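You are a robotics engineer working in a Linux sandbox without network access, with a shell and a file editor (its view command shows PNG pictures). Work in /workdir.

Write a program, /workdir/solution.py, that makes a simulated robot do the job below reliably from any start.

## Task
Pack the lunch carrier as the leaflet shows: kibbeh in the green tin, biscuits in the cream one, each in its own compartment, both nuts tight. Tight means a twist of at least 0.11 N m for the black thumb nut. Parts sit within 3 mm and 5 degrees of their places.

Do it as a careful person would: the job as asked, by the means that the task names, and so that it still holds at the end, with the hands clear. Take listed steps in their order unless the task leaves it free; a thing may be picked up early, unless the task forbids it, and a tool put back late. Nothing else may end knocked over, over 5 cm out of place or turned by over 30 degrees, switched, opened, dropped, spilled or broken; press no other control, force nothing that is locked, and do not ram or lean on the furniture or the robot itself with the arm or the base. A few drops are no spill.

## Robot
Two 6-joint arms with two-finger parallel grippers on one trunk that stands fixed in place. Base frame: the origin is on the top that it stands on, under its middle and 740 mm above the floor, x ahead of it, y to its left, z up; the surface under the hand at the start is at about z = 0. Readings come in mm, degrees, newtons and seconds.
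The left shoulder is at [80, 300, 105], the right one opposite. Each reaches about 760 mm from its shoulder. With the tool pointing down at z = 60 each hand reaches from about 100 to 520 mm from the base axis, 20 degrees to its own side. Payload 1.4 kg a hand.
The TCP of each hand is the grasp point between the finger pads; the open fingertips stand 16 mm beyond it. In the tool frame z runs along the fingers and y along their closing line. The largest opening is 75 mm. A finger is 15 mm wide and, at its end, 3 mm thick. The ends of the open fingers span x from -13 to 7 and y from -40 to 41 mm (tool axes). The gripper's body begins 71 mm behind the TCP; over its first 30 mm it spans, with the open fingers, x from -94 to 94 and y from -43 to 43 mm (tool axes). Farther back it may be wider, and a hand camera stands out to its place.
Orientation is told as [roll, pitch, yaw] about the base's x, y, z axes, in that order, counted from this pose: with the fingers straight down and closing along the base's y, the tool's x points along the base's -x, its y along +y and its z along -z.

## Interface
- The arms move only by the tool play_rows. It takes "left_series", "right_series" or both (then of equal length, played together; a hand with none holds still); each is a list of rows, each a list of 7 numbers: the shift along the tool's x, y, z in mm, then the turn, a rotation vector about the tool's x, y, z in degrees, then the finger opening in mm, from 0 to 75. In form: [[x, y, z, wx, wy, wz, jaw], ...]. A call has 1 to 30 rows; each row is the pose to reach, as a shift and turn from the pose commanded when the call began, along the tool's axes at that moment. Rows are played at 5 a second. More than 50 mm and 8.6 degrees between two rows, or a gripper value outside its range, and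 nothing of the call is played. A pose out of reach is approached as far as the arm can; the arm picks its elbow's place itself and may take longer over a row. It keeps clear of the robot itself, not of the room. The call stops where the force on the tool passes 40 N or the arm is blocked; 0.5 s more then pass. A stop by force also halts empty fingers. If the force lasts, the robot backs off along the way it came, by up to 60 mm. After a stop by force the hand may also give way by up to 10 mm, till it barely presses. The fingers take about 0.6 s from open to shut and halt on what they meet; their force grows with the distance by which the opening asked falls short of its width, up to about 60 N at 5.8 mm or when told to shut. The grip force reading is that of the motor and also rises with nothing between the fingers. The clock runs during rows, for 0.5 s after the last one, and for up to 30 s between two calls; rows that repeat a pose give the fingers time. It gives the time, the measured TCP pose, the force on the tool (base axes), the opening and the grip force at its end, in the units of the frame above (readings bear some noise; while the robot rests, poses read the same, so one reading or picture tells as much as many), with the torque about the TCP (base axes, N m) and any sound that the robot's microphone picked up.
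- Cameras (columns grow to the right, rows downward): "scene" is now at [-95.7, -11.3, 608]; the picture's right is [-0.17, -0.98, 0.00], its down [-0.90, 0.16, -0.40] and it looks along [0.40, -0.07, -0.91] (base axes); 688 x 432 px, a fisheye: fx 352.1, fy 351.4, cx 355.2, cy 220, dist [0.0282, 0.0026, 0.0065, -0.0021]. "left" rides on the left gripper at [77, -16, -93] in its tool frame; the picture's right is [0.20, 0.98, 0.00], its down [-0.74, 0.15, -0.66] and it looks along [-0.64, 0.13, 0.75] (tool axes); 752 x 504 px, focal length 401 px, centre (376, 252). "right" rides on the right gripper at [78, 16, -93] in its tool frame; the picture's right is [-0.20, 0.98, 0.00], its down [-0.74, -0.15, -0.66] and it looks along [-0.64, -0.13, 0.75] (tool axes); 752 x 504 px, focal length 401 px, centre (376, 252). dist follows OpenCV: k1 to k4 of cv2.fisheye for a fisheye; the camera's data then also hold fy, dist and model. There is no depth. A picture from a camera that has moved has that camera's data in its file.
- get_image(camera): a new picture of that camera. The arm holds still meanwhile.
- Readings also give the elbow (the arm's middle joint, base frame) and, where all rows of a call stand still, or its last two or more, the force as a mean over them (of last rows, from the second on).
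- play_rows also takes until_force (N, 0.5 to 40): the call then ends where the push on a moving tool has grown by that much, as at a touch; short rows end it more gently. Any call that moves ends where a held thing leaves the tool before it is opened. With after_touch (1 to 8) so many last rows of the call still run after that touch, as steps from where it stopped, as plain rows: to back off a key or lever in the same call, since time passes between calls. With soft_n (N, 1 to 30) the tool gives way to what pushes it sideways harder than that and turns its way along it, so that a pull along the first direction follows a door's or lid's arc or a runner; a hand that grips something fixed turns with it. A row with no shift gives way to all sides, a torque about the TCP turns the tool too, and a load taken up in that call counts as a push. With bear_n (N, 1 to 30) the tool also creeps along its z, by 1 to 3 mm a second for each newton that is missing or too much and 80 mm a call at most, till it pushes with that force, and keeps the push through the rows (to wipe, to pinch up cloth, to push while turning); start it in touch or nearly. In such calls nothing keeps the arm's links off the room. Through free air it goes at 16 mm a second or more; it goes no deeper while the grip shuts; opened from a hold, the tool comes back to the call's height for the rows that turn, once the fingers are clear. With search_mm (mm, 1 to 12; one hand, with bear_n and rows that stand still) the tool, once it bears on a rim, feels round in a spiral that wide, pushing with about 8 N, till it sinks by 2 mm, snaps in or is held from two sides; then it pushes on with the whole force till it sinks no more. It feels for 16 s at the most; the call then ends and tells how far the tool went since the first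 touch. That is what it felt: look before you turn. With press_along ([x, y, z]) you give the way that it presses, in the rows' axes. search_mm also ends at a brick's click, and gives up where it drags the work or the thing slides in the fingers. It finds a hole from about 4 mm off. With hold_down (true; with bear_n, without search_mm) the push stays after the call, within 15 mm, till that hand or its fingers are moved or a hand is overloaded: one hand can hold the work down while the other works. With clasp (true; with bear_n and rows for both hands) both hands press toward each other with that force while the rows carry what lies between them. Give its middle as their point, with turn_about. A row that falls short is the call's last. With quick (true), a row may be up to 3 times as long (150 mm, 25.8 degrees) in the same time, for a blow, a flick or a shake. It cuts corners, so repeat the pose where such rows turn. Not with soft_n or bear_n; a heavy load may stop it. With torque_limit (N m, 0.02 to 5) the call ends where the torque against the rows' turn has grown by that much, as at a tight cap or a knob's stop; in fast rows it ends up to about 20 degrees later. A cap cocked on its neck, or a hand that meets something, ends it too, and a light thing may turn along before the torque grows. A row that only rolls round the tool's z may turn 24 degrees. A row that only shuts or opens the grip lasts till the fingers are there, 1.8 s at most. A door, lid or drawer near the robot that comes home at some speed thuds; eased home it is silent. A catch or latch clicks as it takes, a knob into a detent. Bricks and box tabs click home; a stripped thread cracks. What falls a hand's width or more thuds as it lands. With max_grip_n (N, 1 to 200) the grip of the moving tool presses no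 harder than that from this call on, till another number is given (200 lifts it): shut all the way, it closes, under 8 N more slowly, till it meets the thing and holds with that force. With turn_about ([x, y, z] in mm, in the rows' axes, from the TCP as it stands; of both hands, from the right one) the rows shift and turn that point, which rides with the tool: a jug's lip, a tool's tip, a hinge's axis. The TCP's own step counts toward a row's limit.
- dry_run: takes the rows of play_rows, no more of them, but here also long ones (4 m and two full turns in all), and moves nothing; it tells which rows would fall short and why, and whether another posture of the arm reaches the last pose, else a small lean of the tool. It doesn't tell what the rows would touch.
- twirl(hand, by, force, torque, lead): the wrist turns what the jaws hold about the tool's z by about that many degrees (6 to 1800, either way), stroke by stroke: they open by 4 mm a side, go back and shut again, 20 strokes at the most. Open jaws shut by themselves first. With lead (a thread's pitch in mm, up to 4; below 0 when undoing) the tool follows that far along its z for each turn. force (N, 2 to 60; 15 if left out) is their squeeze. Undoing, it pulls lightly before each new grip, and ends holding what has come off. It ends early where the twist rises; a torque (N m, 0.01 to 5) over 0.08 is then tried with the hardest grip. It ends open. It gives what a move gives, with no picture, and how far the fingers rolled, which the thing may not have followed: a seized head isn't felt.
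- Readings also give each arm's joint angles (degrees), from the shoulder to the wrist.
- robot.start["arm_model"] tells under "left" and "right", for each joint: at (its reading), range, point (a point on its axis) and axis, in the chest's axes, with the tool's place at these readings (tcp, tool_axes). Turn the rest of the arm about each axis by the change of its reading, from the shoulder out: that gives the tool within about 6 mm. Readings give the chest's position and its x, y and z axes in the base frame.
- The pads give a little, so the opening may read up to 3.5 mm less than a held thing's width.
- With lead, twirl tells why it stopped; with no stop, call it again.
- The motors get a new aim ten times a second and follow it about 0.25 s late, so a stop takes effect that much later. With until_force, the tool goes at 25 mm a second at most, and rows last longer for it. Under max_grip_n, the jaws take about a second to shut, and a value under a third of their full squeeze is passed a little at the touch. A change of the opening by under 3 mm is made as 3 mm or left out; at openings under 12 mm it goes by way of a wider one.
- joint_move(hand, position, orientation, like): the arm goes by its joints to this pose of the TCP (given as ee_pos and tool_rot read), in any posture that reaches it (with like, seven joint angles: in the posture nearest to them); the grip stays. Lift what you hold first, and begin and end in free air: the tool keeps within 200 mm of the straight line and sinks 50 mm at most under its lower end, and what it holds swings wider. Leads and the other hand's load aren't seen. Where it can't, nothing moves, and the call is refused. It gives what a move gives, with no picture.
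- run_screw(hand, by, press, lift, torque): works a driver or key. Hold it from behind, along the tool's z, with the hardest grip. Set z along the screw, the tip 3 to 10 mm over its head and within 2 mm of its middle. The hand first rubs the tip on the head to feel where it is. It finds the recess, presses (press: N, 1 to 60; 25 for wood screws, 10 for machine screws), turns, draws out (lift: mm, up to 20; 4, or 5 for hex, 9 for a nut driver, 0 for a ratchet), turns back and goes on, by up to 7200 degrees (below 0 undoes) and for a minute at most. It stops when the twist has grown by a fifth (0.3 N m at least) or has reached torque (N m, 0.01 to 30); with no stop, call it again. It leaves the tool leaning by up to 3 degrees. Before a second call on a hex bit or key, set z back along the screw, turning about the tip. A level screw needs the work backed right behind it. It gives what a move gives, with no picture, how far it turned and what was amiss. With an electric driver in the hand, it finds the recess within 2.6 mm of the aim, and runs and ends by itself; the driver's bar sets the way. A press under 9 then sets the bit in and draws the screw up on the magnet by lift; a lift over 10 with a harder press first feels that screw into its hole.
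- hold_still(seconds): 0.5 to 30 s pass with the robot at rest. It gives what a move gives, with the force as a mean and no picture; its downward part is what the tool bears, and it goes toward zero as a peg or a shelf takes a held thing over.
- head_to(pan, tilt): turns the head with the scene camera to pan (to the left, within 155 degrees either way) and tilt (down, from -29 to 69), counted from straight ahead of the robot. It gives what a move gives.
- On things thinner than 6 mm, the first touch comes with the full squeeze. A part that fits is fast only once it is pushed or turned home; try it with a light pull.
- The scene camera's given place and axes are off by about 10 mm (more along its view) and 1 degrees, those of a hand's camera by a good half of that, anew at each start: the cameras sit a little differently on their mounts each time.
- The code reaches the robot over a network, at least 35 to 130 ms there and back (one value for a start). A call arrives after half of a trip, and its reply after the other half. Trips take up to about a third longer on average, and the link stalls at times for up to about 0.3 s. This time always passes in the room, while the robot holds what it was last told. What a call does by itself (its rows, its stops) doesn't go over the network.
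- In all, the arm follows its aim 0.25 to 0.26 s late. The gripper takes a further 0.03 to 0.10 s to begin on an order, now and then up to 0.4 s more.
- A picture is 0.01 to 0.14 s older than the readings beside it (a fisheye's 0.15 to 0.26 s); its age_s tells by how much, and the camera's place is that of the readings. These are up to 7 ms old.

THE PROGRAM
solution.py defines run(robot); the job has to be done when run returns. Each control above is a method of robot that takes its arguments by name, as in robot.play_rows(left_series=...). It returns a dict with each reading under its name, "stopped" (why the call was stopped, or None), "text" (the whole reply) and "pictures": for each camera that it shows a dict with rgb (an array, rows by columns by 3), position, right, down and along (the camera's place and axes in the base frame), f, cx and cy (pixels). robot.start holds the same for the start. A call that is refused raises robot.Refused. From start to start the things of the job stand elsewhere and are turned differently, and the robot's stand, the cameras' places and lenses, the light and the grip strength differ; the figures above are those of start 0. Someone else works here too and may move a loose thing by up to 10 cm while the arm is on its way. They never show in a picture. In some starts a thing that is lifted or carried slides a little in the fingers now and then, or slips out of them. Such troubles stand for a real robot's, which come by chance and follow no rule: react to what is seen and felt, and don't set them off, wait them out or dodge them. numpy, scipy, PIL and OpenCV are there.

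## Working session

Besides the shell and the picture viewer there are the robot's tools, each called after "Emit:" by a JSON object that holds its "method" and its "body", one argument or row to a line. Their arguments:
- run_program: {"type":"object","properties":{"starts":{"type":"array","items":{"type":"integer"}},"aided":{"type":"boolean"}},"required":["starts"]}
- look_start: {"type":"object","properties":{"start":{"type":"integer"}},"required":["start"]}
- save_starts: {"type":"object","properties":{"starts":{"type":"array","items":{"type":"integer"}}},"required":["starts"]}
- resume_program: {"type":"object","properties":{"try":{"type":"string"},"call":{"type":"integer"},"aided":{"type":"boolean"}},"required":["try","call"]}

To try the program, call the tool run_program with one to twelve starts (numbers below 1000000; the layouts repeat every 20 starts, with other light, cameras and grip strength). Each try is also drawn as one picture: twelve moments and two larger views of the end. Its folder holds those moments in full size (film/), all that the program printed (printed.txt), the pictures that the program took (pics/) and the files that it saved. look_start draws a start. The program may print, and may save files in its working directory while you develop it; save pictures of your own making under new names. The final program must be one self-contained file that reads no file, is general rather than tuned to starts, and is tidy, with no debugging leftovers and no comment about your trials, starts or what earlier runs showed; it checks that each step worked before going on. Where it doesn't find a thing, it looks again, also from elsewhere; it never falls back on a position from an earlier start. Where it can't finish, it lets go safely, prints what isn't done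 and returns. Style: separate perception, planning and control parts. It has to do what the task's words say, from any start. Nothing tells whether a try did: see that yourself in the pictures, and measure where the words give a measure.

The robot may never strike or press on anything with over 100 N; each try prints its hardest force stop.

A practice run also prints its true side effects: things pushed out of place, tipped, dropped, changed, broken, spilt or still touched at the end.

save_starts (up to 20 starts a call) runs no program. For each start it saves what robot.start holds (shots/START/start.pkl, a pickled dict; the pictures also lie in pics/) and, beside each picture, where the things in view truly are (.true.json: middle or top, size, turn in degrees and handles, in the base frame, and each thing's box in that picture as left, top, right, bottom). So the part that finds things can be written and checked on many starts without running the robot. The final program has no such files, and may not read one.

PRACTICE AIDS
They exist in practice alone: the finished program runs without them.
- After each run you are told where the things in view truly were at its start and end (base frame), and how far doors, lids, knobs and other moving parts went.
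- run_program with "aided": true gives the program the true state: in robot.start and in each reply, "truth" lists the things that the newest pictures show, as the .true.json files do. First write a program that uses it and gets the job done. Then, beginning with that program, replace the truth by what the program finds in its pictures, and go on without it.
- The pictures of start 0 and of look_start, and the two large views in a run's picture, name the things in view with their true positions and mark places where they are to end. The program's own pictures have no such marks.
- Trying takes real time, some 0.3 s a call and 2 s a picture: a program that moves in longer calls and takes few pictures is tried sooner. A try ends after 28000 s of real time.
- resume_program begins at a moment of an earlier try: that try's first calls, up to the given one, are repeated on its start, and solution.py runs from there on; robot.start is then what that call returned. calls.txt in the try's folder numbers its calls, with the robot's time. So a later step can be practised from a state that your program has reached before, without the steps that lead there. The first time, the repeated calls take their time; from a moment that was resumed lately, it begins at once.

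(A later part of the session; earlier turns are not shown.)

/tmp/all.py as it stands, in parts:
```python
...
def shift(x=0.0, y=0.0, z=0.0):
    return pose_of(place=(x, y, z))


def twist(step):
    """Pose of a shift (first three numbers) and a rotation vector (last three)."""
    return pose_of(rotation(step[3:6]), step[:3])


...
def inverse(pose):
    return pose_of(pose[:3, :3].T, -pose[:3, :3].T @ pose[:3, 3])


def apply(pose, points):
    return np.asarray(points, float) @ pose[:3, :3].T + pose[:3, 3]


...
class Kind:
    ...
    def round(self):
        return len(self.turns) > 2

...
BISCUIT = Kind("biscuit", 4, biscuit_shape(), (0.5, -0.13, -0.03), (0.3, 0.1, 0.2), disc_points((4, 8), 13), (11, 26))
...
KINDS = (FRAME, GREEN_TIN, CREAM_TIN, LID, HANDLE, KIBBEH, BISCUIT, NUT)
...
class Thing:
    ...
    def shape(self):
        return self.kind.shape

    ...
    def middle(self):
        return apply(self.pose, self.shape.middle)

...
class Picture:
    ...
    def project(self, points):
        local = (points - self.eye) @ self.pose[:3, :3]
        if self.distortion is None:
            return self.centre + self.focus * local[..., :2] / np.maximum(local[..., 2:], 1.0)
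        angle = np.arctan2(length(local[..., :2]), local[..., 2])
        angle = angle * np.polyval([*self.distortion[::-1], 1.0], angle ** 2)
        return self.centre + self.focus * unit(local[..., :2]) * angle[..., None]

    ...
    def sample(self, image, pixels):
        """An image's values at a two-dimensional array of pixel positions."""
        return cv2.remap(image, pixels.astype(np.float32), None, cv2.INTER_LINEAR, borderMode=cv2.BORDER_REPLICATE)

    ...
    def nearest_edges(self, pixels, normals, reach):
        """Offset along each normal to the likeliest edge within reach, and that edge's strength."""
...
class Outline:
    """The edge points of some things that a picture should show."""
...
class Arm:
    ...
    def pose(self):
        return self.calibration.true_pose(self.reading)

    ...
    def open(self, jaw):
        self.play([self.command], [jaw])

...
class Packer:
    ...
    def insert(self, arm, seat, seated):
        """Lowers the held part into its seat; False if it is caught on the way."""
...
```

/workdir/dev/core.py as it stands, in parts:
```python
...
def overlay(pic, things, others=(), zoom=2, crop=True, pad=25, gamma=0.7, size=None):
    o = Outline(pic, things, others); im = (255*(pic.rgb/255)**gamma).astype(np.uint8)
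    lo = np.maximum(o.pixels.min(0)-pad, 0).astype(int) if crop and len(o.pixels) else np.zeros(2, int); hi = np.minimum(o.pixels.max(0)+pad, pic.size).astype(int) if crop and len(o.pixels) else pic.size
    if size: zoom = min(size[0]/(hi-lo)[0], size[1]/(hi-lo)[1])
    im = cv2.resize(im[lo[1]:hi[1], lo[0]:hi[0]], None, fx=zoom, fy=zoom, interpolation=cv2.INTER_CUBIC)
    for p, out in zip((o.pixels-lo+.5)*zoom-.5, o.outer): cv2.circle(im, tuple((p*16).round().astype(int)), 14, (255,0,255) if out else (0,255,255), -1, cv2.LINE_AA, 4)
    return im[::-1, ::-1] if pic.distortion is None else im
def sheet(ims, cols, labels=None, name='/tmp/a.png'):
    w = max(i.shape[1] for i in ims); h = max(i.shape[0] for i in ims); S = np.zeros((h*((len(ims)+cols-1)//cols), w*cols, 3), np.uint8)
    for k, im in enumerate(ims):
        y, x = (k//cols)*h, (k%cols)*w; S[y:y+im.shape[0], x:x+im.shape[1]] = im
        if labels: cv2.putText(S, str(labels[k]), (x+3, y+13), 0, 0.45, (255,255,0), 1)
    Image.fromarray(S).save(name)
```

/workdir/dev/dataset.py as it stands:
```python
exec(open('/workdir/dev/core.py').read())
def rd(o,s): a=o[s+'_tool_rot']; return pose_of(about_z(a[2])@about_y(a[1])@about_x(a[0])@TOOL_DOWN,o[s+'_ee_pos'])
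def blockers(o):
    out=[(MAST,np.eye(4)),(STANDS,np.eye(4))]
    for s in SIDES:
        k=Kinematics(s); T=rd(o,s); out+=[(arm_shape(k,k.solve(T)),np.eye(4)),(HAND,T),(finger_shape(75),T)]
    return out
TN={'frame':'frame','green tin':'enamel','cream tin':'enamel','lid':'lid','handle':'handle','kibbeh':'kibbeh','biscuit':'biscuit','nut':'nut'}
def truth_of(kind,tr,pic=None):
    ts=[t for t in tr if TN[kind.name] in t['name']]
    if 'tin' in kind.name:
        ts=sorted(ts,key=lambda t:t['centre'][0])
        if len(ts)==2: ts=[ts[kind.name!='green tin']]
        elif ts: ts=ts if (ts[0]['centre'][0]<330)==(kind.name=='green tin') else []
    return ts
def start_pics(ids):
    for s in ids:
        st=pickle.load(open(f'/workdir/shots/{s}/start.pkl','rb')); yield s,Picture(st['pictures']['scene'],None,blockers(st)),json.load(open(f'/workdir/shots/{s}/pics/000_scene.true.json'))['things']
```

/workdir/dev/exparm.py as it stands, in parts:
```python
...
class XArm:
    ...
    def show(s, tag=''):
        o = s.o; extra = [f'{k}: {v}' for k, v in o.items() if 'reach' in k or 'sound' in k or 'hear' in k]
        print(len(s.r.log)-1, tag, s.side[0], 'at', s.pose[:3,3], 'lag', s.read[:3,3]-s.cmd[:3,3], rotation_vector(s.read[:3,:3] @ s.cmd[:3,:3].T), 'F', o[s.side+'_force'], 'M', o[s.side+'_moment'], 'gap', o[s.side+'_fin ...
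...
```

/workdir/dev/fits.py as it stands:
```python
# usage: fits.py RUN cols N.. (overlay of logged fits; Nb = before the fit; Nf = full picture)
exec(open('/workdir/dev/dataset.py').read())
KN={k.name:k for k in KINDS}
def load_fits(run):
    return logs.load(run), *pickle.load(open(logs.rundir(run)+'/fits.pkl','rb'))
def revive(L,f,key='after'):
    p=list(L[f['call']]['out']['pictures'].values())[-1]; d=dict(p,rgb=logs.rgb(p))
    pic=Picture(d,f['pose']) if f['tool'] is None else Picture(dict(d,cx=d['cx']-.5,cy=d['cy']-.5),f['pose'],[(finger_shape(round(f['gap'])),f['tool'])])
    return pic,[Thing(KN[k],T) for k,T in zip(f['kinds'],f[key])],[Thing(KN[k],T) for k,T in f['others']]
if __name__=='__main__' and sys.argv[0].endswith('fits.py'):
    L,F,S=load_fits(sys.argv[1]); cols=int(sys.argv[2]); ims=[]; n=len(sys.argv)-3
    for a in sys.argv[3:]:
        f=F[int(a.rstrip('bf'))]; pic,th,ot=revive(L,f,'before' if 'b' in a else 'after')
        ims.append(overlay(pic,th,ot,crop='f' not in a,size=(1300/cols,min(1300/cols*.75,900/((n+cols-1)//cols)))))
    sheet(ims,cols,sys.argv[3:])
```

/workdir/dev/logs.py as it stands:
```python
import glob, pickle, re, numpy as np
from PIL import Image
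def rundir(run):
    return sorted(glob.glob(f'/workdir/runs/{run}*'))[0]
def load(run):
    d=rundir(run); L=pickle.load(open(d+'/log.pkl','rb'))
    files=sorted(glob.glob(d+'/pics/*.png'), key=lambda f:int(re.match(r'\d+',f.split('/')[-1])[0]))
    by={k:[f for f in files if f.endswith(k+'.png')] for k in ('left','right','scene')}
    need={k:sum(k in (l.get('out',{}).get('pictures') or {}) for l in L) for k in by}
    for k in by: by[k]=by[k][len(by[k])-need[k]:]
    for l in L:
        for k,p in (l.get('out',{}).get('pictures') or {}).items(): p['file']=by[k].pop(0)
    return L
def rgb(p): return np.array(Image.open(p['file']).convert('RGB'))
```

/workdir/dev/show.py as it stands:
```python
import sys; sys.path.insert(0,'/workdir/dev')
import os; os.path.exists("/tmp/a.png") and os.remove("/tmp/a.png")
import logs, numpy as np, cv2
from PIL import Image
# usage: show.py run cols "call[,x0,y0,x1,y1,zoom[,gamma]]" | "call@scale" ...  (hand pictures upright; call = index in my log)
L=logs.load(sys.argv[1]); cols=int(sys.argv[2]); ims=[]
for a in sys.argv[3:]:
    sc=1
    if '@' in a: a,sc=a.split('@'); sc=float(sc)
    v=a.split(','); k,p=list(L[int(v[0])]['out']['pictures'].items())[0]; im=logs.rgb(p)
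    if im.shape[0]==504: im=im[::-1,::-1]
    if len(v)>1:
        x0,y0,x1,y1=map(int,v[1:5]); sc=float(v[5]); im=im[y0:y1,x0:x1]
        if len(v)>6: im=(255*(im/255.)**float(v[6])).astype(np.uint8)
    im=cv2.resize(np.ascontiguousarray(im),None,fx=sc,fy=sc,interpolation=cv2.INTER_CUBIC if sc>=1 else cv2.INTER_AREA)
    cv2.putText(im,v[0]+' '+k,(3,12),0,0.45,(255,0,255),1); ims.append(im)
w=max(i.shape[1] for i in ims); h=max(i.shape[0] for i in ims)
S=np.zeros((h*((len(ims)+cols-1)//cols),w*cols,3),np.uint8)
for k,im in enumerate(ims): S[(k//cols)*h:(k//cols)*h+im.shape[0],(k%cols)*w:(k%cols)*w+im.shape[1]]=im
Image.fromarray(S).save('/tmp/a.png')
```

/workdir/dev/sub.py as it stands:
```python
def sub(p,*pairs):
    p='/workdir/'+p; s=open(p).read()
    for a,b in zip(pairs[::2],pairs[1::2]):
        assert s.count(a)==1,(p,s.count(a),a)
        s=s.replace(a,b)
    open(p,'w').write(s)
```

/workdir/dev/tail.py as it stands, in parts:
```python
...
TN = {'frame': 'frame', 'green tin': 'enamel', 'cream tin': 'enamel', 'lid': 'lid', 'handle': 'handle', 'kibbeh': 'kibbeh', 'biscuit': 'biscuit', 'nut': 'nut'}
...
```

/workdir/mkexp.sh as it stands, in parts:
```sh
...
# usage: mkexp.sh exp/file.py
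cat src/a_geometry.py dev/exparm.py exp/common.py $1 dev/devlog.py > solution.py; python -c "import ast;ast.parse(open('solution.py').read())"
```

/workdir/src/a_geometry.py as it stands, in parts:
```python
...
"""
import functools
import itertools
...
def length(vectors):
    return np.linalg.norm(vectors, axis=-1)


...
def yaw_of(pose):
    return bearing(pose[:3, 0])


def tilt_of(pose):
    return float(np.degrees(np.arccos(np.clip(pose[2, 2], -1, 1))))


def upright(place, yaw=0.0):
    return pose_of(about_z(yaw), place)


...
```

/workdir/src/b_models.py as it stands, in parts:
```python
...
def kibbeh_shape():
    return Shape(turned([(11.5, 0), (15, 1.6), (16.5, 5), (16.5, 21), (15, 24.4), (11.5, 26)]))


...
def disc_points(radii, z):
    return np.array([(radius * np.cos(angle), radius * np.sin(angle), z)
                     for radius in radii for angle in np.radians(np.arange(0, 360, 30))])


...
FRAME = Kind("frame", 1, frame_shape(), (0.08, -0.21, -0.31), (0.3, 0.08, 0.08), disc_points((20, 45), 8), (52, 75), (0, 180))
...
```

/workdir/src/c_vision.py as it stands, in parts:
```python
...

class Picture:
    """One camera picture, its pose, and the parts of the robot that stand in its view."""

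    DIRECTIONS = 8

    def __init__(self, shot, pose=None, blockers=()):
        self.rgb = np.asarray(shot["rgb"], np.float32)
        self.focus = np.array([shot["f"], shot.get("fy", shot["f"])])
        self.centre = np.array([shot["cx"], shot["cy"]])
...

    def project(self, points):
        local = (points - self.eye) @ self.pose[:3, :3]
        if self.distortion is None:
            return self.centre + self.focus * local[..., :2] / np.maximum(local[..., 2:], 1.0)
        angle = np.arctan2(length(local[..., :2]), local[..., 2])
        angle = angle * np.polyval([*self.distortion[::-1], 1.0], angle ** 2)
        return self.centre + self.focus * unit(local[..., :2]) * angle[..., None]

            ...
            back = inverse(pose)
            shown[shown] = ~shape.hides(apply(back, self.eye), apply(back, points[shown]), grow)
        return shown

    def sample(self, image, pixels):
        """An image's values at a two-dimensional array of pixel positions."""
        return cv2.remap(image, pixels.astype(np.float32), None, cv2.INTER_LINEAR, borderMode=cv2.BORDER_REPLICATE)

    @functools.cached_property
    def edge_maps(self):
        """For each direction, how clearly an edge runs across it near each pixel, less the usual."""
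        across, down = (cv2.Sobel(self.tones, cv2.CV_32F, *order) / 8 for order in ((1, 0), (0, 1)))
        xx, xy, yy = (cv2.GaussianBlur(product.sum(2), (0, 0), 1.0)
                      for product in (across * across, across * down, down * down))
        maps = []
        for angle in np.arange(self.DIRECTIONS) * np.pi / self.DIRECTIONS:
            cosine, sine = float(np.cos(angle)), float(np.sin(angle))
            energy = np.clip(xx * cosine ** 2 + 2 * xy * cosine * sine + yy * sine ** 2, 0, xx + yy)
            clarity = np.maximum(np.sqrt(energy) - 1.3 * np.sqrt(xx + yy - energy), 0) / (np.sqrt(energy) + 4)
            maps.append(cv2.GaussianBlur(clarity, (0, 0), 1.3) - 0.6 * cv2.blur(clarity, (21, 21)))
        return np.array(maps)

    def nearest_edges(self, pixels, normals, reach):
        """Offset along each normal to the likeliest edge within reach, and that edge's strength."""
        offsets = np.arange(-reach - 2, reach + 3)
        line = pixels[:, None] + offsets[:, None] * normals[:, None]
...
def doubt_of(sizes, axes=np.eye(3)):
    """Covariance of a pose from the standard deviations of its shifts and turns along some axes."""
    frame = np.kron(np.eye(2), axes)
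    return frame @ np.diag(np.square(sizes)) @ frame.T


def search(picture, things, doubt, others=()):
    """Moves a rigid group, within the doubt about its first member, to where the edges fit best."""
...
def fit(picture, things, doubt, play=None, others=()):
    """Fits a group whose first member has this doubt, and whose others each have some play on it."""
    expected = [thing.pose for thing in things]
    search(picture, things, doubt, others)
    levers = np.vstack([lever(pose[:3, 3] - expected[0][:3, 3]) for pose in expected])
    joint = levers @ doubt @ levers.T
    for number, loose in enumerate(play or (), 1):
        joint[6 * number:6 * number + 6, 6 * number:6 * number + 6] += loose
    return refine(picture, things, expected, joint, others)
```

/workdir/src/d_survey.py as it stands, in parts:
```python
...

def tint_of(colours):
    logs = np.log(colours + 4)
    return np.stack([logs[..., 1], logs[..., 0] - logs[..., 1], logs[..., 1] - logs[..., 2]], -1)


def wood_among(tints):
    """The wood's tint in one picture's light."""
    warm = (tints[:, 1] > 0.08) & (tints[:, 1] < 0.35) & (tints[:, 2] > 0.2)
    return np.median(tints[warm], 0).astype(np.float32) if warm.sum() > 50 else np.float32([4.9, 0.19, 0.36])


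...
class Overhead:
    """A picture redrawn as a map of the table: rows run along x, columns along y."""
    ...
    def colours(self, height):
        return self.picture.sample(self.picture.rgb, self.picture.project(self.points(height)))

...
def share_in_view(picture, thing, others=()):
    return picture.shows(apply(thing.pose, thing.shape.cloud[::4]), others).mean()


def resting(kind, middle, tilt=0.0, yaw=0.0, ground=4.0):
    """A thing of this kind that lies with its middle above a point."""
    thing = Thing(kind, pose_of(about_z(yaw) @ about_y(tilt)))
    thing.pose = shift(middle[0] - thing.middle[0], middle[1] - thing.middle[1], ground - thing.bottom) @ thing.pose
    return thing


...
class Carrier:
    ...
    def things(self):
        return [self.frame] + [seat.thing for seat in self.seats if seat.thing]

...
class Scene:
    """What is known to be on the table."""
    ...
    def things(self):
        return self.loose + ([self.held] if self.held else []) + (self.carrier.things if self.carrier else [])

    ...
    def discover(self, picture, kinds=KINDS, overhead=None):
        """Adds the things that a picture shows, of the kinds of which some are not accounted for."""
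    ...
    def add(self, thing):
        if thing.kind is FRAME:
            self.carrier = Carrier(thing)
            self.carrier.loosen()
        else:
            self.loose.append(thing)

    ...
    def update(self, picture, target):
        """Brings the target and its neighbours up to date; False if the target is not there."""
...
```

```bash
cd /workdir
grep -n '!!' runs/031_start0/trace.txt | cut -c1-260; grep -n '!!' runs/031_start14/trace.txt | cut -c1-200; grep -n -B6 "6 kibbeh \[(39" runs/031_start14/trace.txt | cut -c1-170; for s in 0 8; do grep take_stock runs/031_start$s/trace.txt | tr ';' '\n' | cut -c1-80 | tail -14; done
```

```text
22:70 126s !! {'stopped': 'stopped in row 1 (right hand): the held thing left the tool; the commanded pose is now the measured one', 'heard': 'crash'}
27:88 144s !! {'stopped': 'stopped in row 2 (right hand): the held thing left the tool; the commanded pose is now the measured one', 'heard': 'crash'}
32:125 188s !! {'stopped': 'stopped in row 1 (left hand): the force on the tool passed its limit at 82 N (the readings are from after the stop); the commanded pose is now the measured one', 'heard': 'crash'}
42-323 445s descend left -0.5 err[-0.7 -0.2 -0.5 -0.1 -0.1  0. ]
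43-351 479s 6 kibbeh [(31.0, 5.8), (31.0, 5.3), (30.6, 6.2), (30.6, 6.8), (30.6, 7.2), (30.6, 8.2), (30.6, 6.7), (30.6, 5.9), (30.2, 7.0), (31.3, 3.9)]
44-351 479s choose right lean12 cost2.0 at[213.  -48.2  15.9]
45-354 483s  fit88 experiment m0.25 kibbeh err[-44.2  23.7 -10.7] t1.1/0
46-365 493s descend left 3.2 err[ 0.2 -0.2  3.2 -0.  -0.1 -0.2]
47-370 503s descend left 2.6 err[-0.7  0.6  2.6 -0.  -0.3  0.1]
48:375 510s 6 kibbeh [(39.2, 4.2), (0.0, 23.1), (0.0, 2.6)]
 cream tin err[ 0.1  1.7 -0.9] y-0.2 t0.7/0
 lid err[-1.4 -2.3 -2.9] t0.7/0
 handle err[-1.8 -2.2 -1.8] y-0.1 t0.5/0
 kibbeh err[ 2.4 -2.9 -6.3] t0.2/0
 kibbeh err[-4.9 -1.6  3.6] t0.2/0
 kibbeh err[-3.3 -1.4  3. ] t0.3/0
 kibbeh err[-2.3 -1.   2. ] t0.2/0
 biscuit err[-9.8 -4.   6.7] t0.2/0
 biscuit err[ 0.5 -0.3 -2.6] t0.2/0
 biscuit err[ 0.4 -2.4 -2.3] t0.1/0
 biscuit err[  62.1 -187.4   -4.7] t0.0/0
 nut err[ 0.5 -4.9 -6.1] t0.1/0
 nut err[ 0.  -5.6 -5.7] t0.0/0
 frame err[2.4 0.  0. ] y-0.2 t0.4/0
 cream tin err[-0.6  3.6 -1.1] y-0.2 t1.0/0
 lid err[ 0.  -1.6 -1.5] t0.4/0
 handle err[ 0.2 -1.4 -2. ] y0.1 t0.3/0
 kibbeh err[-2.7 -0.2  1.7] t0.1/0
 kibbeh err[-2.4 -0.8  4.1] t0.3/0
 kibbeh err[ 2.3 -0.7 -4.9] t0.1/0
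 kibbeh err[-3.7 -0.6  2.4] t0.1/0
 biscuit err[  87.9 -186.5   -6. ] t0.1/0
 biscuit err[-58.7 357.6  -1.3] t0.2/0
 biscuit err[-165.   537.8   -4.3] t0.0/0
 biscuit err[-50.4  75.6  -1.6] t0.3/0
 nut err[ 1.4 -2.9 -5.4] t0.1/0
 nut err[-3.1 -0.7  3. ] t0.1/0
 frame err[3.4 0.9 0. ] y-0.4 t0.3/0
```

```bash
cd /workdir; cat > /tmp/t.py <<'E'
exec(open('/workdir/dev/fits.py').read().split("if __name__")[0])
ims=[];lab=[]
for run in ('030_start6','030_start13','030_start14','030_start2'):
    L,F,S=load_fits(run); n=0
    for i,f in enumerate(F):
        if f['who']=='follow' and f['kinds']==['biscuit'] and n<6:
            n+=1
            if n%2==0: continue
            pic,th,ot=revive(L,f); ims.append(overlay(pic,th,ot,size=(320,300),pad=14)); lab.append(f"{run[9:]} {i} m{f['match'][0]:.2f}")
sheet(ims,4,lab)
E
python /tmp/t.py
```

```text
(no output)
```

View /tmp/a.png

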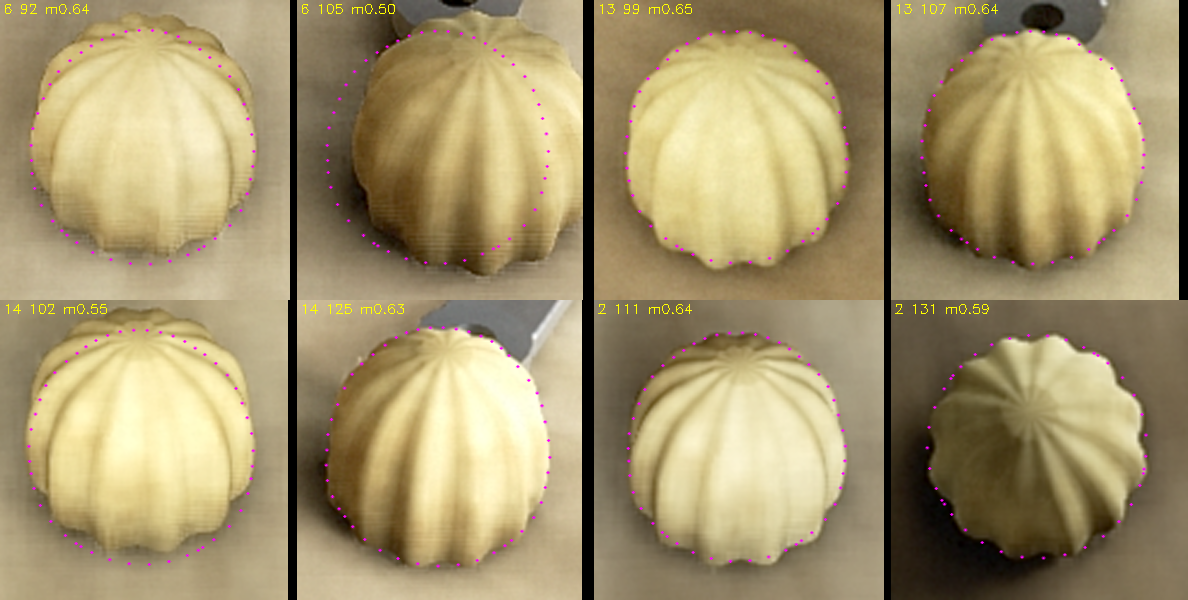

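```bash
cd /workdir; cat > /tmp/t.py <<'E'
exec(open('/workdir/dev/fits.py').read().split("if __name__")[0])
ims=[];lab=[]
for run,ids in (('030_start6',(92,105)),('030_start14',(102,)),('030_start2',(131,)),('031_start8',None),('031_start0',None),('029_start5',(169,172))):
    L,F,S=load_fits(run)
    ids=ids or [i for i,f in enumerate(F) if f['who']=='experiment' and f['kinds']==['biscuit']][:1]
    for i in ids:
        pic,th,ot=revive(L,F[i]); c=pic.project(th[-1].middle).astype(int); r=95
        im=cv2.getRectSubPix(pic.rgb,(2*r,2*r),(float(c[0]),float(c[1])))[::-1,::-1]; t=tint_of(cv2.GaussianBlur(im,(0,0),1))
        w=wood_among(tint_of(pic.rgb[::6, ::6].reshape(-1, 3)))
        y=t[...,2]-1.5*t[...,1]
        g=lambda a,lo,hi: np.repeat((np.clip((a-lo)/(hi-lo),0,1)*255).astype(np.uint8)[...,None],3,2)
        ims.append(cv2.resize(np.vstack([im.astype(np.uint8),g(t[...,1],-.1,.35),g(t[...,2],0,.7),g(y,-.2,.5)]),None,fx=.85,fy=.85)); lab.append(f"{run[9:]} {i}")
sheet(ims,8,lab)
E
python /tmp/t.py
```

```text
(no output)
```

View /tmp/a.png

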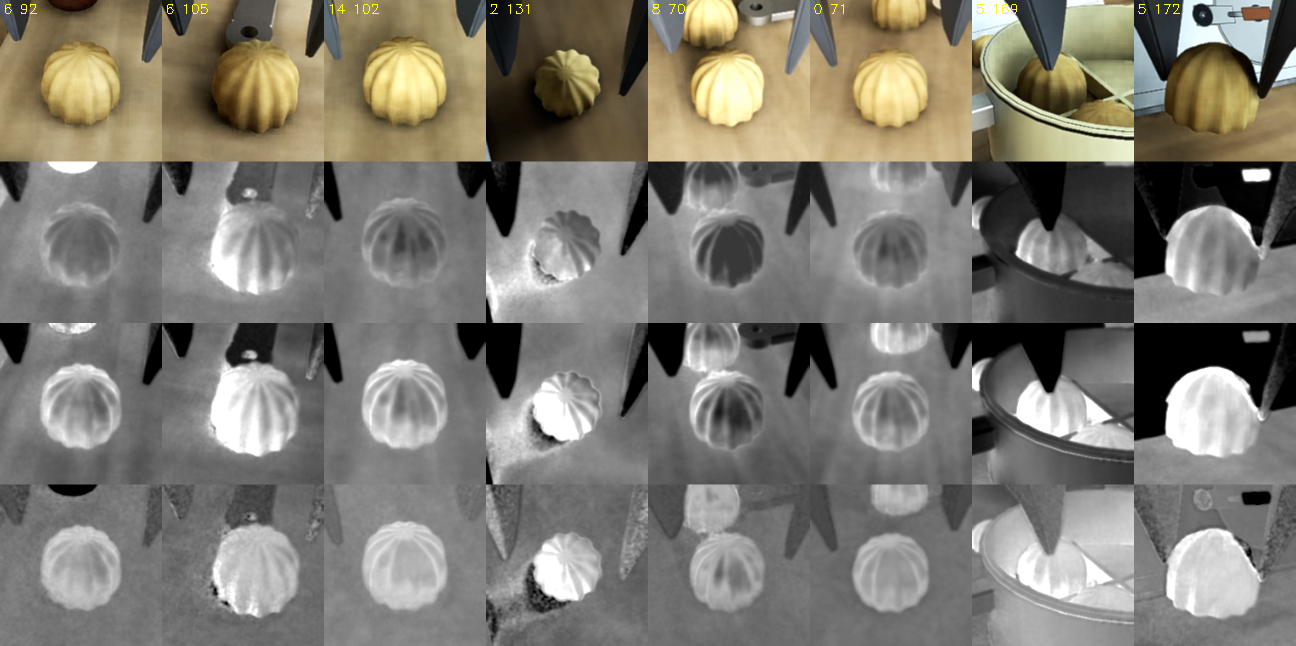

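```bash
cd /workdir; python - <<'E'
import sys; sys.path.insert(0,'/workdir/dev')
from sub import sub
sub('src/c_vision.py','''class Picture:''','''def tint_of(colours):
    """Logarithms of brightness, of red over green and of green over blue."""
    logs = np.log(colours + 4)
    return np.stack([logs[..., 1], logs[..., 0] - logs[..., 1], logs[..., 1] - logs[..., 2]], -1)


class Picture:''','''    def project(self, points):''','''    @functools.cached_property
    def yellowness(self):
        """The same picture with tones in which flutes and shadows hardly show."""
        twin = copy.copy(self)
        tints = tint_of(cv2.GaussianBlur(self.rgb, (0, 0), 0.9) + 8)
        twin.tones = tints @ np.float32([[12, 0], [-190, 0], [125, 30]])
        twin.__dict__.pop("edge_maps", None)
        return twin

    def project(self, points):''','''    expected = [thing.pose for thing in things]
    search(''','''    if things[0].kind is BISCUIT:
        picture = picture.yellowness
    expected = [thing.pose for thing in things]
    search(''')
sub('src/a_geometry.py','import functools','import copy\nimport functools')
sub('src/d_survey.py','''def tint_of(colours):
    logs = np.log(colours + 4)
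    return np.stack([logs[..., 1], logs[..., 0] - logs[..., 1], logs[..., 1] - logs[..., 2]], -1)


''','')
E
cat > dev/bias.py <<'E'
exec(open('/workdir/dev/fits.py').read().split("if __name__")[0])
def truths(L,call):
    t=L[call]['out'].get('truth') or []; return t['things'] if isinstance(t,dict) else t
def samples(runs,kinds=None):
    for run in runs:
        L,F,S=load_fits(run); done=set()
        for i,f in enumerate(F):
            if f['tool'] is None or f['who'] in('follow_held','measure') or f['match'][0]<.5: continue
            k=KN[f['kinds'][0]]
            if kinds and k.name not in kinds: continue
            t=Thing(k,f['after'][0]); c=[x for x in truths(L,f['call']) if TN[k.name] in x['name'] and length(x['centre']-t.middle)<14 and x['tilt']==0]
            if not c or tilt_of(t.pose)>20 or (f['call'],str(c[0]['centre'])) in done: continue
            done.add((f['call'],str(c[0]['centre']))); yield run,i,L,f,k,c[0]
RUNS=[os.path.basename(d) for d in sorted(glob.glob('/workdir/runs/03[01]*'))]
if __name__=='__main__' and sys.argv[0].endswith('bias.py'):
    res={}
    for run,i,L,f,k,x in samples(RUNS,sys.argv[1:]):
        if f['who']=='observe': continue
        pic,th,ot=revive(L,f); t=th[0]; t.pose=upright(np.array(x['centre'])-[0,0,k.shape.middle[2]],yaw_of(t.pose))
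        r=fit(pic,[t],doubt_of([6,6,6,.7,.7,2]),others=ot); d=np.array(x['centre'])-pic.eye; e=t.middle-x['centre']
        res.setdefault(k.name,[]).append([100*(length(t.middle-pic.eye)/length(d)-1),length(d),r.overall,*e,*(e@f['tool'][:3,:3])])
    for k,v in res.items():
        v=np.array(v); print(k,len(v),'\n med',np.median(v,0),'\n mad',1.5*np.median(np.abs(v-np.median(v,0)),0),'\n min',v.min(0),'\n max',v.max(0))
E
time python dev/bias.py
```

```text
kibbeh 105 
 med [  0.6  156.48   0.92   1.99  -0.17   0.26  -1.34  -0.13  -0.  ] 
 mad [ 1.07 15.44  0.03  1.17  1.63  2.    1.07  2.54  1.91] 
 min [ -2.3  129.65   0.52  -2.39  -4.3  -12.06 -10.02  -5.77  -5.14] 
 max [ 10.17 244.36   0.97  10.47   4.06   5.44   1.52   4.78  12.05]
biscuit 70 
 med [ -0.03 155.33   0.66   0.89  -1.18   1.41  -1.09  -0.13  -1.04] 
 mad [ 1.29 20.52  0.05  1.38  1.22  2.37  1.42  1.77  2.1 ] 
 min [ -2.75 130.33   0.55  -3.6   -4.58  -2.54  -5.1   -3.82  -4.57] 
 max [  2.4  248.34   0.82   4.42   3.14   5.67   1.5    4.29   3.16]
handle 2 
 med [  0.72 249.33   0.71   3.32  -1.8    0.92  -1.96   1.01  -0.32] 
 mad [0.82 3.74 0.03 1.86 0.37 3.59 1.24 5.3  3.09] 
 min [  0.17 246.83   0.69   2.08  -2.05  -1.48  -2.79  -2.52  -2.38] 
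 max [  1.26 251.82   0.73   4.56  -1.55   3.31  -1.14   4.54   1.74]
nut 2 
 med [ -1.21 212.12   0.8    2.33  -1.93   4.63  -2.92   1.67  -4.12] 
 mad [ 0.85 12.81  0.01  2.21  0.62  2.17  0.05  3.17  2.22] 
 min [ -1.78 203.59   0.8    0.86  -2.34   3.18  -2.96  -0.44  -5.6 ] 
 max [ -0.64 220.66   0.8    3.81  -1.52   6.08  -2.89   3.79  -2.64]
real	0m24.538s
user	0m22.110s
sys	0m1.636s
```

```bash
cd /workdir; cat > /tmp/t.py <<'E'
exec(open('/workdir/dev/bias.py').read().split("if __name__")[0])
for name in ('biscuit','kibbeh'):
  rows=[]; far=[]
  for run,i,L,f,k,x in samples(RUNS,[name]):
    pic,th,ot=revive(L,f); t=th[0]; T=upright(np.array(x['centre'])-[0,0,k.shape.middle[2]],yaw_of(t.pose)); t.pose=T
    fit(pic,[t],doubt_of([6,6,6,.7,.7,2]),others=ot); P=t.pose
    if name=='biscuit':
        t.pose=shift(*np.random.randn(3)*[4,4,3])@T; fit(pic,[t],doubt_of([5,5,4,1.5,1.5,2]),others=ot); far.append(length(t.pose[:3,3]-P[:3,3])); t.pose=P; pic=pic.yellowness
    o=Outline(pic,[t],ot); off,st=pic.nearest_edges(o.pixels,o.normals,5); sg=np.sign(((o.pixels-pic.project(t.middle))*o.normals).sum(1))
    z=apply(inverse(t.pose),o.points)[:,2]; rows+=list(zip(z,off*sg*length(t.middle-pic.eye)/pic.focus[0],st))
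  r=np.array(rows)
  for lo in range(0,27,3):
    m=(r[:,0]>=lo-.01)&(r[:,0]<lo+2.99)
    if m.sum(): print(name,lo,m.sum(),np.percentile(r[m,1],[15,50,85]),np.median(r[m,2]).round(1))
  if far: print(np.sort(far)[::-1][:10])
E
python /tmp/t.py
```

```text
Traceback (most recent call last):
  File "/tmp/t.py", line 1, in <module>
    exec(open('/workdir/dev/bias.py').read().split("if __name__")[0])
    ~~~~^^^^^^^^^^^^^^^^^^^^^^^^^^^^^^^^^^^^^^^^^^^^^^^^^^^^^^^^^^^^^
  File "<string>", line 1
    exec(open('/workdir/dev/fits.py').read().split("
                                                   ^
SyntaxError: unterminated string literal (detected at line 1)
```

```bash
cd /workdir; sed -i "1s/.*/exec(open('\/workdir\/dev\/fits.py').read())/" dev/bias.py; sed -i "1s/.*/exec(open('\/workdir\/dev\/bias.py').read())/" /tmp/t.py; python /tmp/t.py
```

```text
biscuit 0 623 [-0.36  0.07  0.66] 5.4
biscuit 3 785 [-0.47 -0.03  0.38] 6.3
biscuit 6 139 [-0.46 -0.05  0.12] 6.8
biscuit 9 372 [-0.48 -0.08  0.22] 6.7
biscuit 15 547 [-0.26  0.09  0.44] 6.9
biscuit 18 134 [-0.02  0.33  0.62] 7.0
biscuit 21 711 [-0.45 -0.04  0.36] 7.0
[4.65 1.64 1.13 1.01 0.95 0.8  0.69 0.64 0.53 0.5 ]
kibbeh 0 814 [-0.17 -0.06  0.05] 33.1
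kibbeh 3 845 [-0.11 -0.01  0.09] 32.0
kibbeh 6 210 [0.02 0.12 0.24] 29.6
kibbeh 9 209 [0.13 0.28 0.37] 31.1
kibbeh 15 208 [0.15 0.29 0.36] 33.0
kibbeh 18 208 [0.04 0.15 0.24] 32.6
kibbeh 21 690 [-0.06  0.04  0.15] 39.8
kibbeh 24 1291 [-0.13 -0.05  0.07] 53.4
```

```bash
cd /workdir; python - <<'E'
import sys; sys.path.insert(0,'/workdir/dev')
from sub import sub
sub('src/b_models.py','(16.5, 5), (16.5, 21)','(16.4, 5), (16.9, 13), (16.4, 21)')
E
cat > /tmp/t.py <<'E'
exec(open('/workdir/dev/bias.py').read())
rows=[]
for s,pic,tr in start_pics(range(60)):
    oh=Overhead(pic)
    fr=truth_of(FRAME,tr)
    for x in truth_of(BISCUIT,tr):
        t=resting(BISCUIT,x['centre'],0,0,x['foot_top_z'][0])
        if share_in_view(pic,t)<.95: continue
        r=fit(pic,[t],doubt_of([8,8,3,1,1,1]))
        pts=apply(t.pose,BISCUIT.patch); c=np.median(tint_of(pic.sample(pic.rgb,pic.project(pts)[None])[0]),0)
        ring=apply(t.pose,disc_points((30,36),0)); g=np.median(tint_of(pic.sample(pic.rgb,pic.project(ring)[None])[0]),0)
        rows.append([s,r.overall,*(c-oh.wood),*(c-g),oh.wood[0],c[0]])
r=np.array(rows); ok=r[:,1]>.6; print(len(r),ok.sum(),np.percentile(r[:,1],[1,5,10,25,50]))
r=r[ok]; print(np.percentile(r,[0,2,10,50,90,98,100],axis=0))
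for cols in (slice(2,5),slice(5,8)):
    C=np.cov(r[:,cols].T); w,V=np.linalg.eigh(C); print(np.sqrt(w),'\n',V.T)
    print(np.percentile(r[:,cols]@[.1,-1.5,1],[0,2,10,50,90,100]),np.percentile(r[:,cols]@[.3,-1.5,1],[0,2,10,50,90,100]))
E
python /tmp/t.py
```

```text
235 199 [0.2  0.49 0.58 0.66 0.82]
[[ 0.    0.6   0.26 -0.22 -0.3   0.01 -0.23 -0.25  4.7   5.15]
 [ 0.96  0.63  0.33 -0.2  -0.17  0.22 -0.21 -0.17  4.77  5.32]
 [ 6.    0.66  0.45 -0.18 -0.13  0.28 -0.13 -0.11  4.84  5.38]
 [31.    0.86  0.54 -0.14 -0.07  0.41 -0.06 -0.    4.92  5.47]
 [53.    0.95  0.63 -0.11  0.01  0.66 -0.02  0.07  5.01  5.54]
 [57.04  0.97  0.67 -0.09  0.06  0.84 -0.01  0.12  5.06  5.56]
 [58.    0.99  0.71 -0.07  0.14  0.97 -0.01  0.21  5.22  5.56]]
[0.02 0.06 0.08] 
 [[-0.09 -0.95  0.29]
 [ 0.45  0.21  0.87]
 [-0.89  0.21  0.41]]
[-0.    0.11  0.15  0.19  0.25  0.32] [0.07 0.21 0.26 0.3  0.36 0.44]
[0.02 0.06 0.16] 
 [[-0.14 -0.92  0.37]
 [ 0.33  0.31  0.89]
 [-0.93  0.25  0.26]]
[-0.15  0.07  0.09  0.14  0.22  0.3 ] [-0.15  0.13  0.15  0.21  0.34  0.47]
```

```bash
cd /workdir; cat > dev/headtest.py <<'E'
exec(open('/workdir/dev/bias.py').read())
def head_pics(pattern='0[23]*'):
    for d in sorted(glob.glob('/workdir/runs/'+pattern)):
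        if not os.path.exists(d+'/fits.pkl'): continue
        run=os.path.basename(d); L=logs.load(run)
        for i,l in enumerate(L):
            if l['call']=='get_image' and l['kw']['camera']=='scene' and truths(L,i):
                o=[m['out'] for m in L[:i+1] if 'left_ee_pos' in m.get('out',{})][-1]; p=l['out']['pictures']['scene']
                yield run,Picture(dict(p,rgb=logs.rgb(p)),None,blockers(o)),truths(L,i); break
def judge(name,pic,tr,kinds=KINDS):
    sc=Scene(); sc.discover(pic); out=[]
    for k in kinds:
        ts=truth_of(k,tr); mine=[t for t in sc.things if t.kind is k]
        for t in mine:
            if not any(length((t.middle-x['centre'])[:2])<28 for x in ts): out.append(f'FALSE {k.name} {t.middle[:2].round()}')
        for x in ts:
            t=resting(k,x['centre'],0,x['yaw'],x['foot_top_z'][0])
            if share_in_view(pic,t)>.9 and not any(length((m.middle-x['centre'])[:2])<28 for m in mine): out.append(f"miss {k.name} {x['centre'][:2]}")
    if out: print(name,'; '.join(out),flush=True)
if __name__=='__main__' and sys.argv[0].endswith('headtest.py'):
    if sys.argv[1]=='runs':
        for a in head_pics(*sys.argv[2:]): judge(*a)
    else:
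        for a in start_pics(range(int(sys.argv[1]),int(sys.argv[2]))): judge(*a)
E
(python dev/headtest.py runs > /tmp/h1.txt &  python dev/headtest.py 0 30 > /tmp/h2.txt; wait); cat /tmp/h1.txt /tmp/h2.txt | cut -c1-250; python dev/show.py 031_start8 1 5@1.7 2>&1 | tail -1; grep -n get_image runs/031_start8/calls.txt | head -2
```

```text
029_start1 FALSE handle [ 279. -307.]; miss handle [265.0, -283.0]; miss biscuit [172.0, -164.0]; miss biscuit [257.0, -173.0]; miss biscuit [402.0, -159.0]
029_start2 FALSE green tin [324. 565.]; FALSE cream tin [538. 537.]; miss cream tin [494.0, 513.0]; FALSE lid [ 498. -184.]; miss lid [465.0, -181.0]; FALSE handle [ 345. -125.]; miss handle [315.0, -133.0]; FALSE kibbeh [410.  48.]; FALSE kibbeh [33
029_start5 FALSE cream tin [539. 416.]; miss cream tin [510.0, 401.0]; miss biscuit [237.0, -123.0]
030_start13 FALSE lid [ 516. -398.]; miss lid [481.0, -385.0]; FALSE handle [ 348. -401.]; miss handle [315.0, -383.0]; FALSE kibbeh [ 335. -216.]; FALSE kibbeh [ 410. -217.]; miss kibbeh [307.0, -208.0]; miss kibbeh [377.0, -208.0]; FALSE biscuit [ 
030_start14 FALSE green tin [278. 406.]; miss green tin [250.0, 400.0]; FALSE cream tin [455. 354.]; miss cream tin [426.0, 350.0]; FALSE lid [ 509. -284.]; miss lid [479.0, -278.0]; FALSE handle [ 344. -238.]; miss handle [315.0, -233.0]; FALSE kibb
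030_start2 FALSE green tin [324. 565.]; FALSE cream tin [538. 537.]; miss cream tin [494.0, 513.0]; FALSE lid [ 498. -184.]; miss lid [465.0, -181.0]; FALSE handle [ 346. -125.]; miss handle [315.0, -133.0]; FALSE kibbeh [410.  48.]; FALSE kibbeh [33
030_start8 miss biscuit [254.0, -116.0]; miss biscuit [306.0, -119.0]; miss biscuit [459.0, -86.0]
031_start13 FALSE lid [ 516. -398.]; miss lid [481.0, -385.0]; FALSE handle [ 348. -401.]; miss handle [315.0, -383.0]; FALSE kibbeh [ 336. -217.]; FALSE kibbeh [ 409. -216.]; miss kibbeh [307.0, -208.0]; miss kibbeh [377.0, -208.0]; FALSE biscuit [ 
031_start14 FALSE cream tin [457. 355.]; miss cream tin [426.0, 350.0]; FALSE lid [ 510. -284.]; miss lid [479.0, -278.0]; FALSE handle [ 347. -240.]; miss handle [315.0, -233.0]; FALSE kibbeh [408. -59.]; FALSE kibbeh [335. -58.]; FALSE kibbeh [479.
031_start2 FALSE frame [352. 216.]; miss frame [326.0, 207.0]; FALSE green tin [324. 565.]; FALSE cream tin [539. 537.]; miss cream tin [494.0, 513.0]; FALSE lid [ 498. -184.]; miss lid [465.0, -181.0]; FALSE handle [ 343. -132.]; miss handle [315.0,
031_start8 miss biscuit [254.0, -116.0]; miss biscuit [306.0, -119.0]; miss biscuit [459.0, -86.0]
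1 FALSE lid [ 451. -323.]; miss lid [425.0, -303.0]; FALSE handle [ 288. -302.]; miss handle [265.0, -283.0]; FALSE biscuit [170. 565.]; miss biscuit [172.0, -164.0]; FALSE nut [ 247. -291.]; miss nut [225.0, -272.0]
2 FALSE lid [ 494. -181.]; miss lid [465.0, -181.0]; FALSE handle [ 343. -132.]; miss handle [315.0, -133.0]; FALSE kibbeh [335.  52.]; FALSE kibbeh [494.  -7.]; miss kibbeh [307.0, 42.0]; miss kibbeh [460.0, -13.0]
3 FALSE lid [ 491. -390.]; miss lid [454.0, -380.0]; FALSE kibbeh [ 458. -114.]; miss kibbeh [427.0, -117.0]; FALSE biscuit [ 427. -226.]; FALSE biscuit [ 390. -165.]; miss biscuit [359.0, -165.0]; miss biscuit [397.0, -223.0]; FALSE nut [67. 15.]
5 miss biscuit [237.0, -123.0]; miss biscuit [307.0, -123.0]
7 FALSE green tin [273. 152.]; miss green tin [245.0, 150.0]; FALSE cream tin [454. 100.]; miss cream tin [426.0, 100.0]
8 FALSE handle [ 47. -52.]; miss handle [313.0, -229.0]; miss kibbeh [81.0, -55.0]; FALSE biscuit [203. 624.]; miss biscuit [254.0, -116.0]
12 FALSE cream tin [430. 337.]; miss cream tin [434.0, 309.0]; FALSE lid [ 431. -214.]; miss lid [425.0, -243.0]; FALSE kibbeh [477.  15.]; miss kibbeh [480.0, -14.0]; FALSE biscuit [457. -98.]; FALSE biscuit [200. 666.]; miss biscuit [208.0, -117.0]
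13 FALSE kibbeh [ 408. -218.]; FALSE kibbeh [ 335. -218.]; miss kibbeh [307.0, -208.0]; miss kibbeh [377.0, -208.0]; FALSE biscuit [ 408. -288.]; FALSE biscuit [ 334. -287.]; miss biscuit [307.0, -273.0]; miss biscuit [377.0, -273.0]
14 FALSE cream tin [459. 364.]; FALSE kibbeh [406. -53.]; FALSE kibbeh [476. 174.]; miss kibbeh [377.0, -58.0]; miss kibbeh [449.0, 165.0]; FALSE biscuit [237. 654.]; miss biscuit [237.0, -123.0]
15 miss biscuit [218.0, -105.0]
16 FALSE lid [ 349. -391.]; FALSE kibbeh [379. -45.]; miss kibbeh [398.0, -68.0]; FALSE biscuit [ 382. -248.]; miss biscuit [397.0, -273.0]; FALSE nut [ 50. 557.]
17 FALSE lid [ 409. -157.]; miss lid [397.0, -186.0]; FALSE handle [ 278. -156.]; miss handle [265.0, -183.0]; FALSE biscuit [406. -46.]; miss biscuit [170.0, -53.0]; miss biscuit [397.0, -73.0]
18 miss handle [315.0, -233.0]; miss biscuit [237.0, -123.0]
20 FALSE cream tin [452. 314.]; miss cream tin [426.0, 300.0]
21 FALSE biscuit [146. 577.]; miss biscuit [172.0, -164.0]
23 FALSE nut [ 638. -331.]
25 FALSE kibbeh [132. -46.]; miss kibbeh [160.0, -45.0]; FALSE biscuit [377.  59.]; FALSE biscuit [442.  69.]; miss biscuit [411.0, 62.0]; miss biscuit [473.0, 73.0]; FALSE nut [ 170. -258.]; miss nut [198.0, -252.0]
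28 miss biscuit [254.0, -116.0]
5:5 9.5 s get_image
8:8 17.1 s get_image
```

```bash
cd /workdir; cat > dev/headfix.py <<'E'
exec(open('/workdir/dev/headtest.py').read())
def corrected(pic,tr):
    sc=Scene(); sc.discover(pic); P=[];Q=[]
    for t in sc.things:
        c=[x for x in truth_of(t.kind,tr) if length((t.middle-x['centre'])[:2])<50 and x['tilt']<5]
        if len(c)==1 or (c and min(length((t.middle-x['centre'])[:2]) for x in c)<30): x=min(c,key=lambda x:length(t.middle-x['centre'])); P.append(x['centre']); Q.append(pic.project(t.middle))
    P=np.array(P); base=pic.pose
    def res(v): pic.pose=base@twist(v); return np.concatenate([(pic.project(P)-Q).ravel()/.7,v/[10,10,15,1.5,1.5,1.5]])
    v=least_squares(res,np.zeros(6),loss='cauchy',f_scale=2.5).x; pic.pose=base@twist(v); p=np.array([320,0,15.]); ray=pic.pose[:3,:3].T@(p-pic.eye); ray=base[:3,:3]@ray
    return v,base[:3,3]+ray*(15-base[2,3])/ray[2]-p
if __name__=='__main__' and sys.argv[0].endswith('headfix.py'):
    out={}
    for name,pic,tr in (head_pics() if sys.argv[1]=='runs' else start_pics(range(int(sys.argv[1]),int(sys.argv[2])))):
        v,e=corrected(pic,tr); out[name]=(pic.pose,v,e)
    pickle.dump(out,open(f'/workdir/dev/head_{sys.argv[1]}.pkl','wb'))
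E
(python dev/headfix.py runs; python dev/headfix.py 40 60) & python dev/headfix.py 0 40; wait; python - <<'E'
import pickle,numpy as np
np.set_printoptions(suppress=True,precision=1,linewidth=200)
d={}
for k in ('0','40'): d.update(pickle.load(open(f'/workdir/dev/head_{k}.pkl','rb')))
v=np.array([x[1] for x in d.values()]); e=np.array([x[2] for x in d.values()]); print(v.mean(0),v.std(0),e.mean(0),e.std(0),e.min(0),e.max(0))
d=pickle.load(open(f'/workdir/dev/head_runs.pkl','rb'))
for k,x in d.items(): print(k,x[1],x[2])
E
```

```text
[ 0.8 -0.9  0.3 -0.1 -0.   0. ] [4.6 4.2 9.2 0.6 0.6 0.5] [0.4 0.8 0. ] [11.6  8.8  0. ] [-26.7 -24.7   0. ] [24.6 24.8  0. ]
028_start0 [-5.3 -1.6  8.4 -0.1  0.4 -0.4] [ 1.3 -0.5  0. ]
029_start0 [-5.3 -1.6  8.4 -0.1  0.4 -0.4] [ 1.3 -0.5  0. ]
029_start1 [-8.4  2.1 -5.9 -0.2 -1.   0.7] [  5.4 -19.6   0. ]
029_start2 [ 5.6 13.4  4.7 -0.6  0.  -0.4] [26.3  5.   0. ]
029_start5 [-1.5 -0.8  2.  -0.8  0.4 -0.4] [11.3  2.4  0. ]
030_start0 [-5.6 -1.4  8.  -0.1  0.5 -0.4] [ 1.3 -0.6  0. ]
030_start13 [ 0.3  4.2  4.5 -1.1 -0.2  0.5] [22.5 -1.3  0. ]
030_start14 [ 8.4  5.6 -5.2 -1.2 -0.5 -0.3] [24.7  1.5  0. ]
030_start2 [ 5.8 13.8  4.9 -0.5  0.  -0.4] [26.3  5.   0. ]
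030_start6 [ 0.7 -2.5  9.  -0.7 -0.4  0.2] [ 9.1 -4.   0. ]
030_start8 [ 7.8 -0.7 -0.7  1.  -0.4 -0.7] [-16.2   1.8   0. ]
031_start0 [-5.6 -1.4  7.9 -0.1  0.5 -0.4] [ 1.3 -0.7  0. ]
031_start13 [-0.5  4.1  4.5 -1.1 -0.1  0.4] [22.7 -1.4  0. ]
031_start14 [ 9.6  4.9 -5.1 -1.3 -0.6 -0.3] [24.8  1.2  0. ]
031_start2 [ 5.5 15.1  6.  -0.4  0.  -0.4] [26.2  4.9  0. ]
031_start6 [ 1.9 -3.7  9.7 -0.8 -0.5  0.2] [ 9.2 -4.   0. ]
031_start8 [ 7.8 -0.7 -0.7  1.  -0.4 -0.7] [-16.2   1.8   0. ]
```

```bash
cd /workdir; python - <<'E'
import sys; sys.path.insert(0,'/workdir/dev')
from sub import sub
sub('dev/headtest.py',"    sc=Scene(); sc.discover(pic); out=[]","    pic.pose=POSES[name][0]; sc=Scene(); sc.discover(pic); out=[]","def judge(","POSES={}\nfor k in ('0','40','runs'): POSES.update(pickle.load(open(f'/workdir/dev/head_{k}.pkl','rb')))\ndef judge(","pattern='0[23]*'","pattern='0(29|30)*'.replace('(29|30)','[23][09]')")
E
cat > /tmp/t.py <<'E'
exec(open('/workdir/dev/headtest.py').read())
ims=[]
for name,pic,tr in [a for a in head_pics() if a[0] in('030_start8','029_start1')]+list(start_pics([5])):
    pic.pose=POSES[name][0]; oh=Overhead(pic); col=oh.colours(17); t=tint_of(col+8); y=t@[.1,-1.5,1]; y-=np.median(y[oh.wooden])
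    g=lambda a,lo,hi: np.repeat((np.clip((a-lo)/(hi-lo),0,1)*255).astype(np.uint8)[...,None],3,2)
    y3=t@[.35,-1.5,1]; y3-=np.median(y3[oh.wooden])
    im=np.hstack([a[60:215,90:290][::-1,::-1] for a in (col.astype(np.uint8),g(y,-.1,.3),g(y3,-.1,.4))]); ims.append(cv2.resize(im,None,fx=2,fy=2))
sheet(ims,1)
E
python /tmp/t.py
```

```text
(no output)
```

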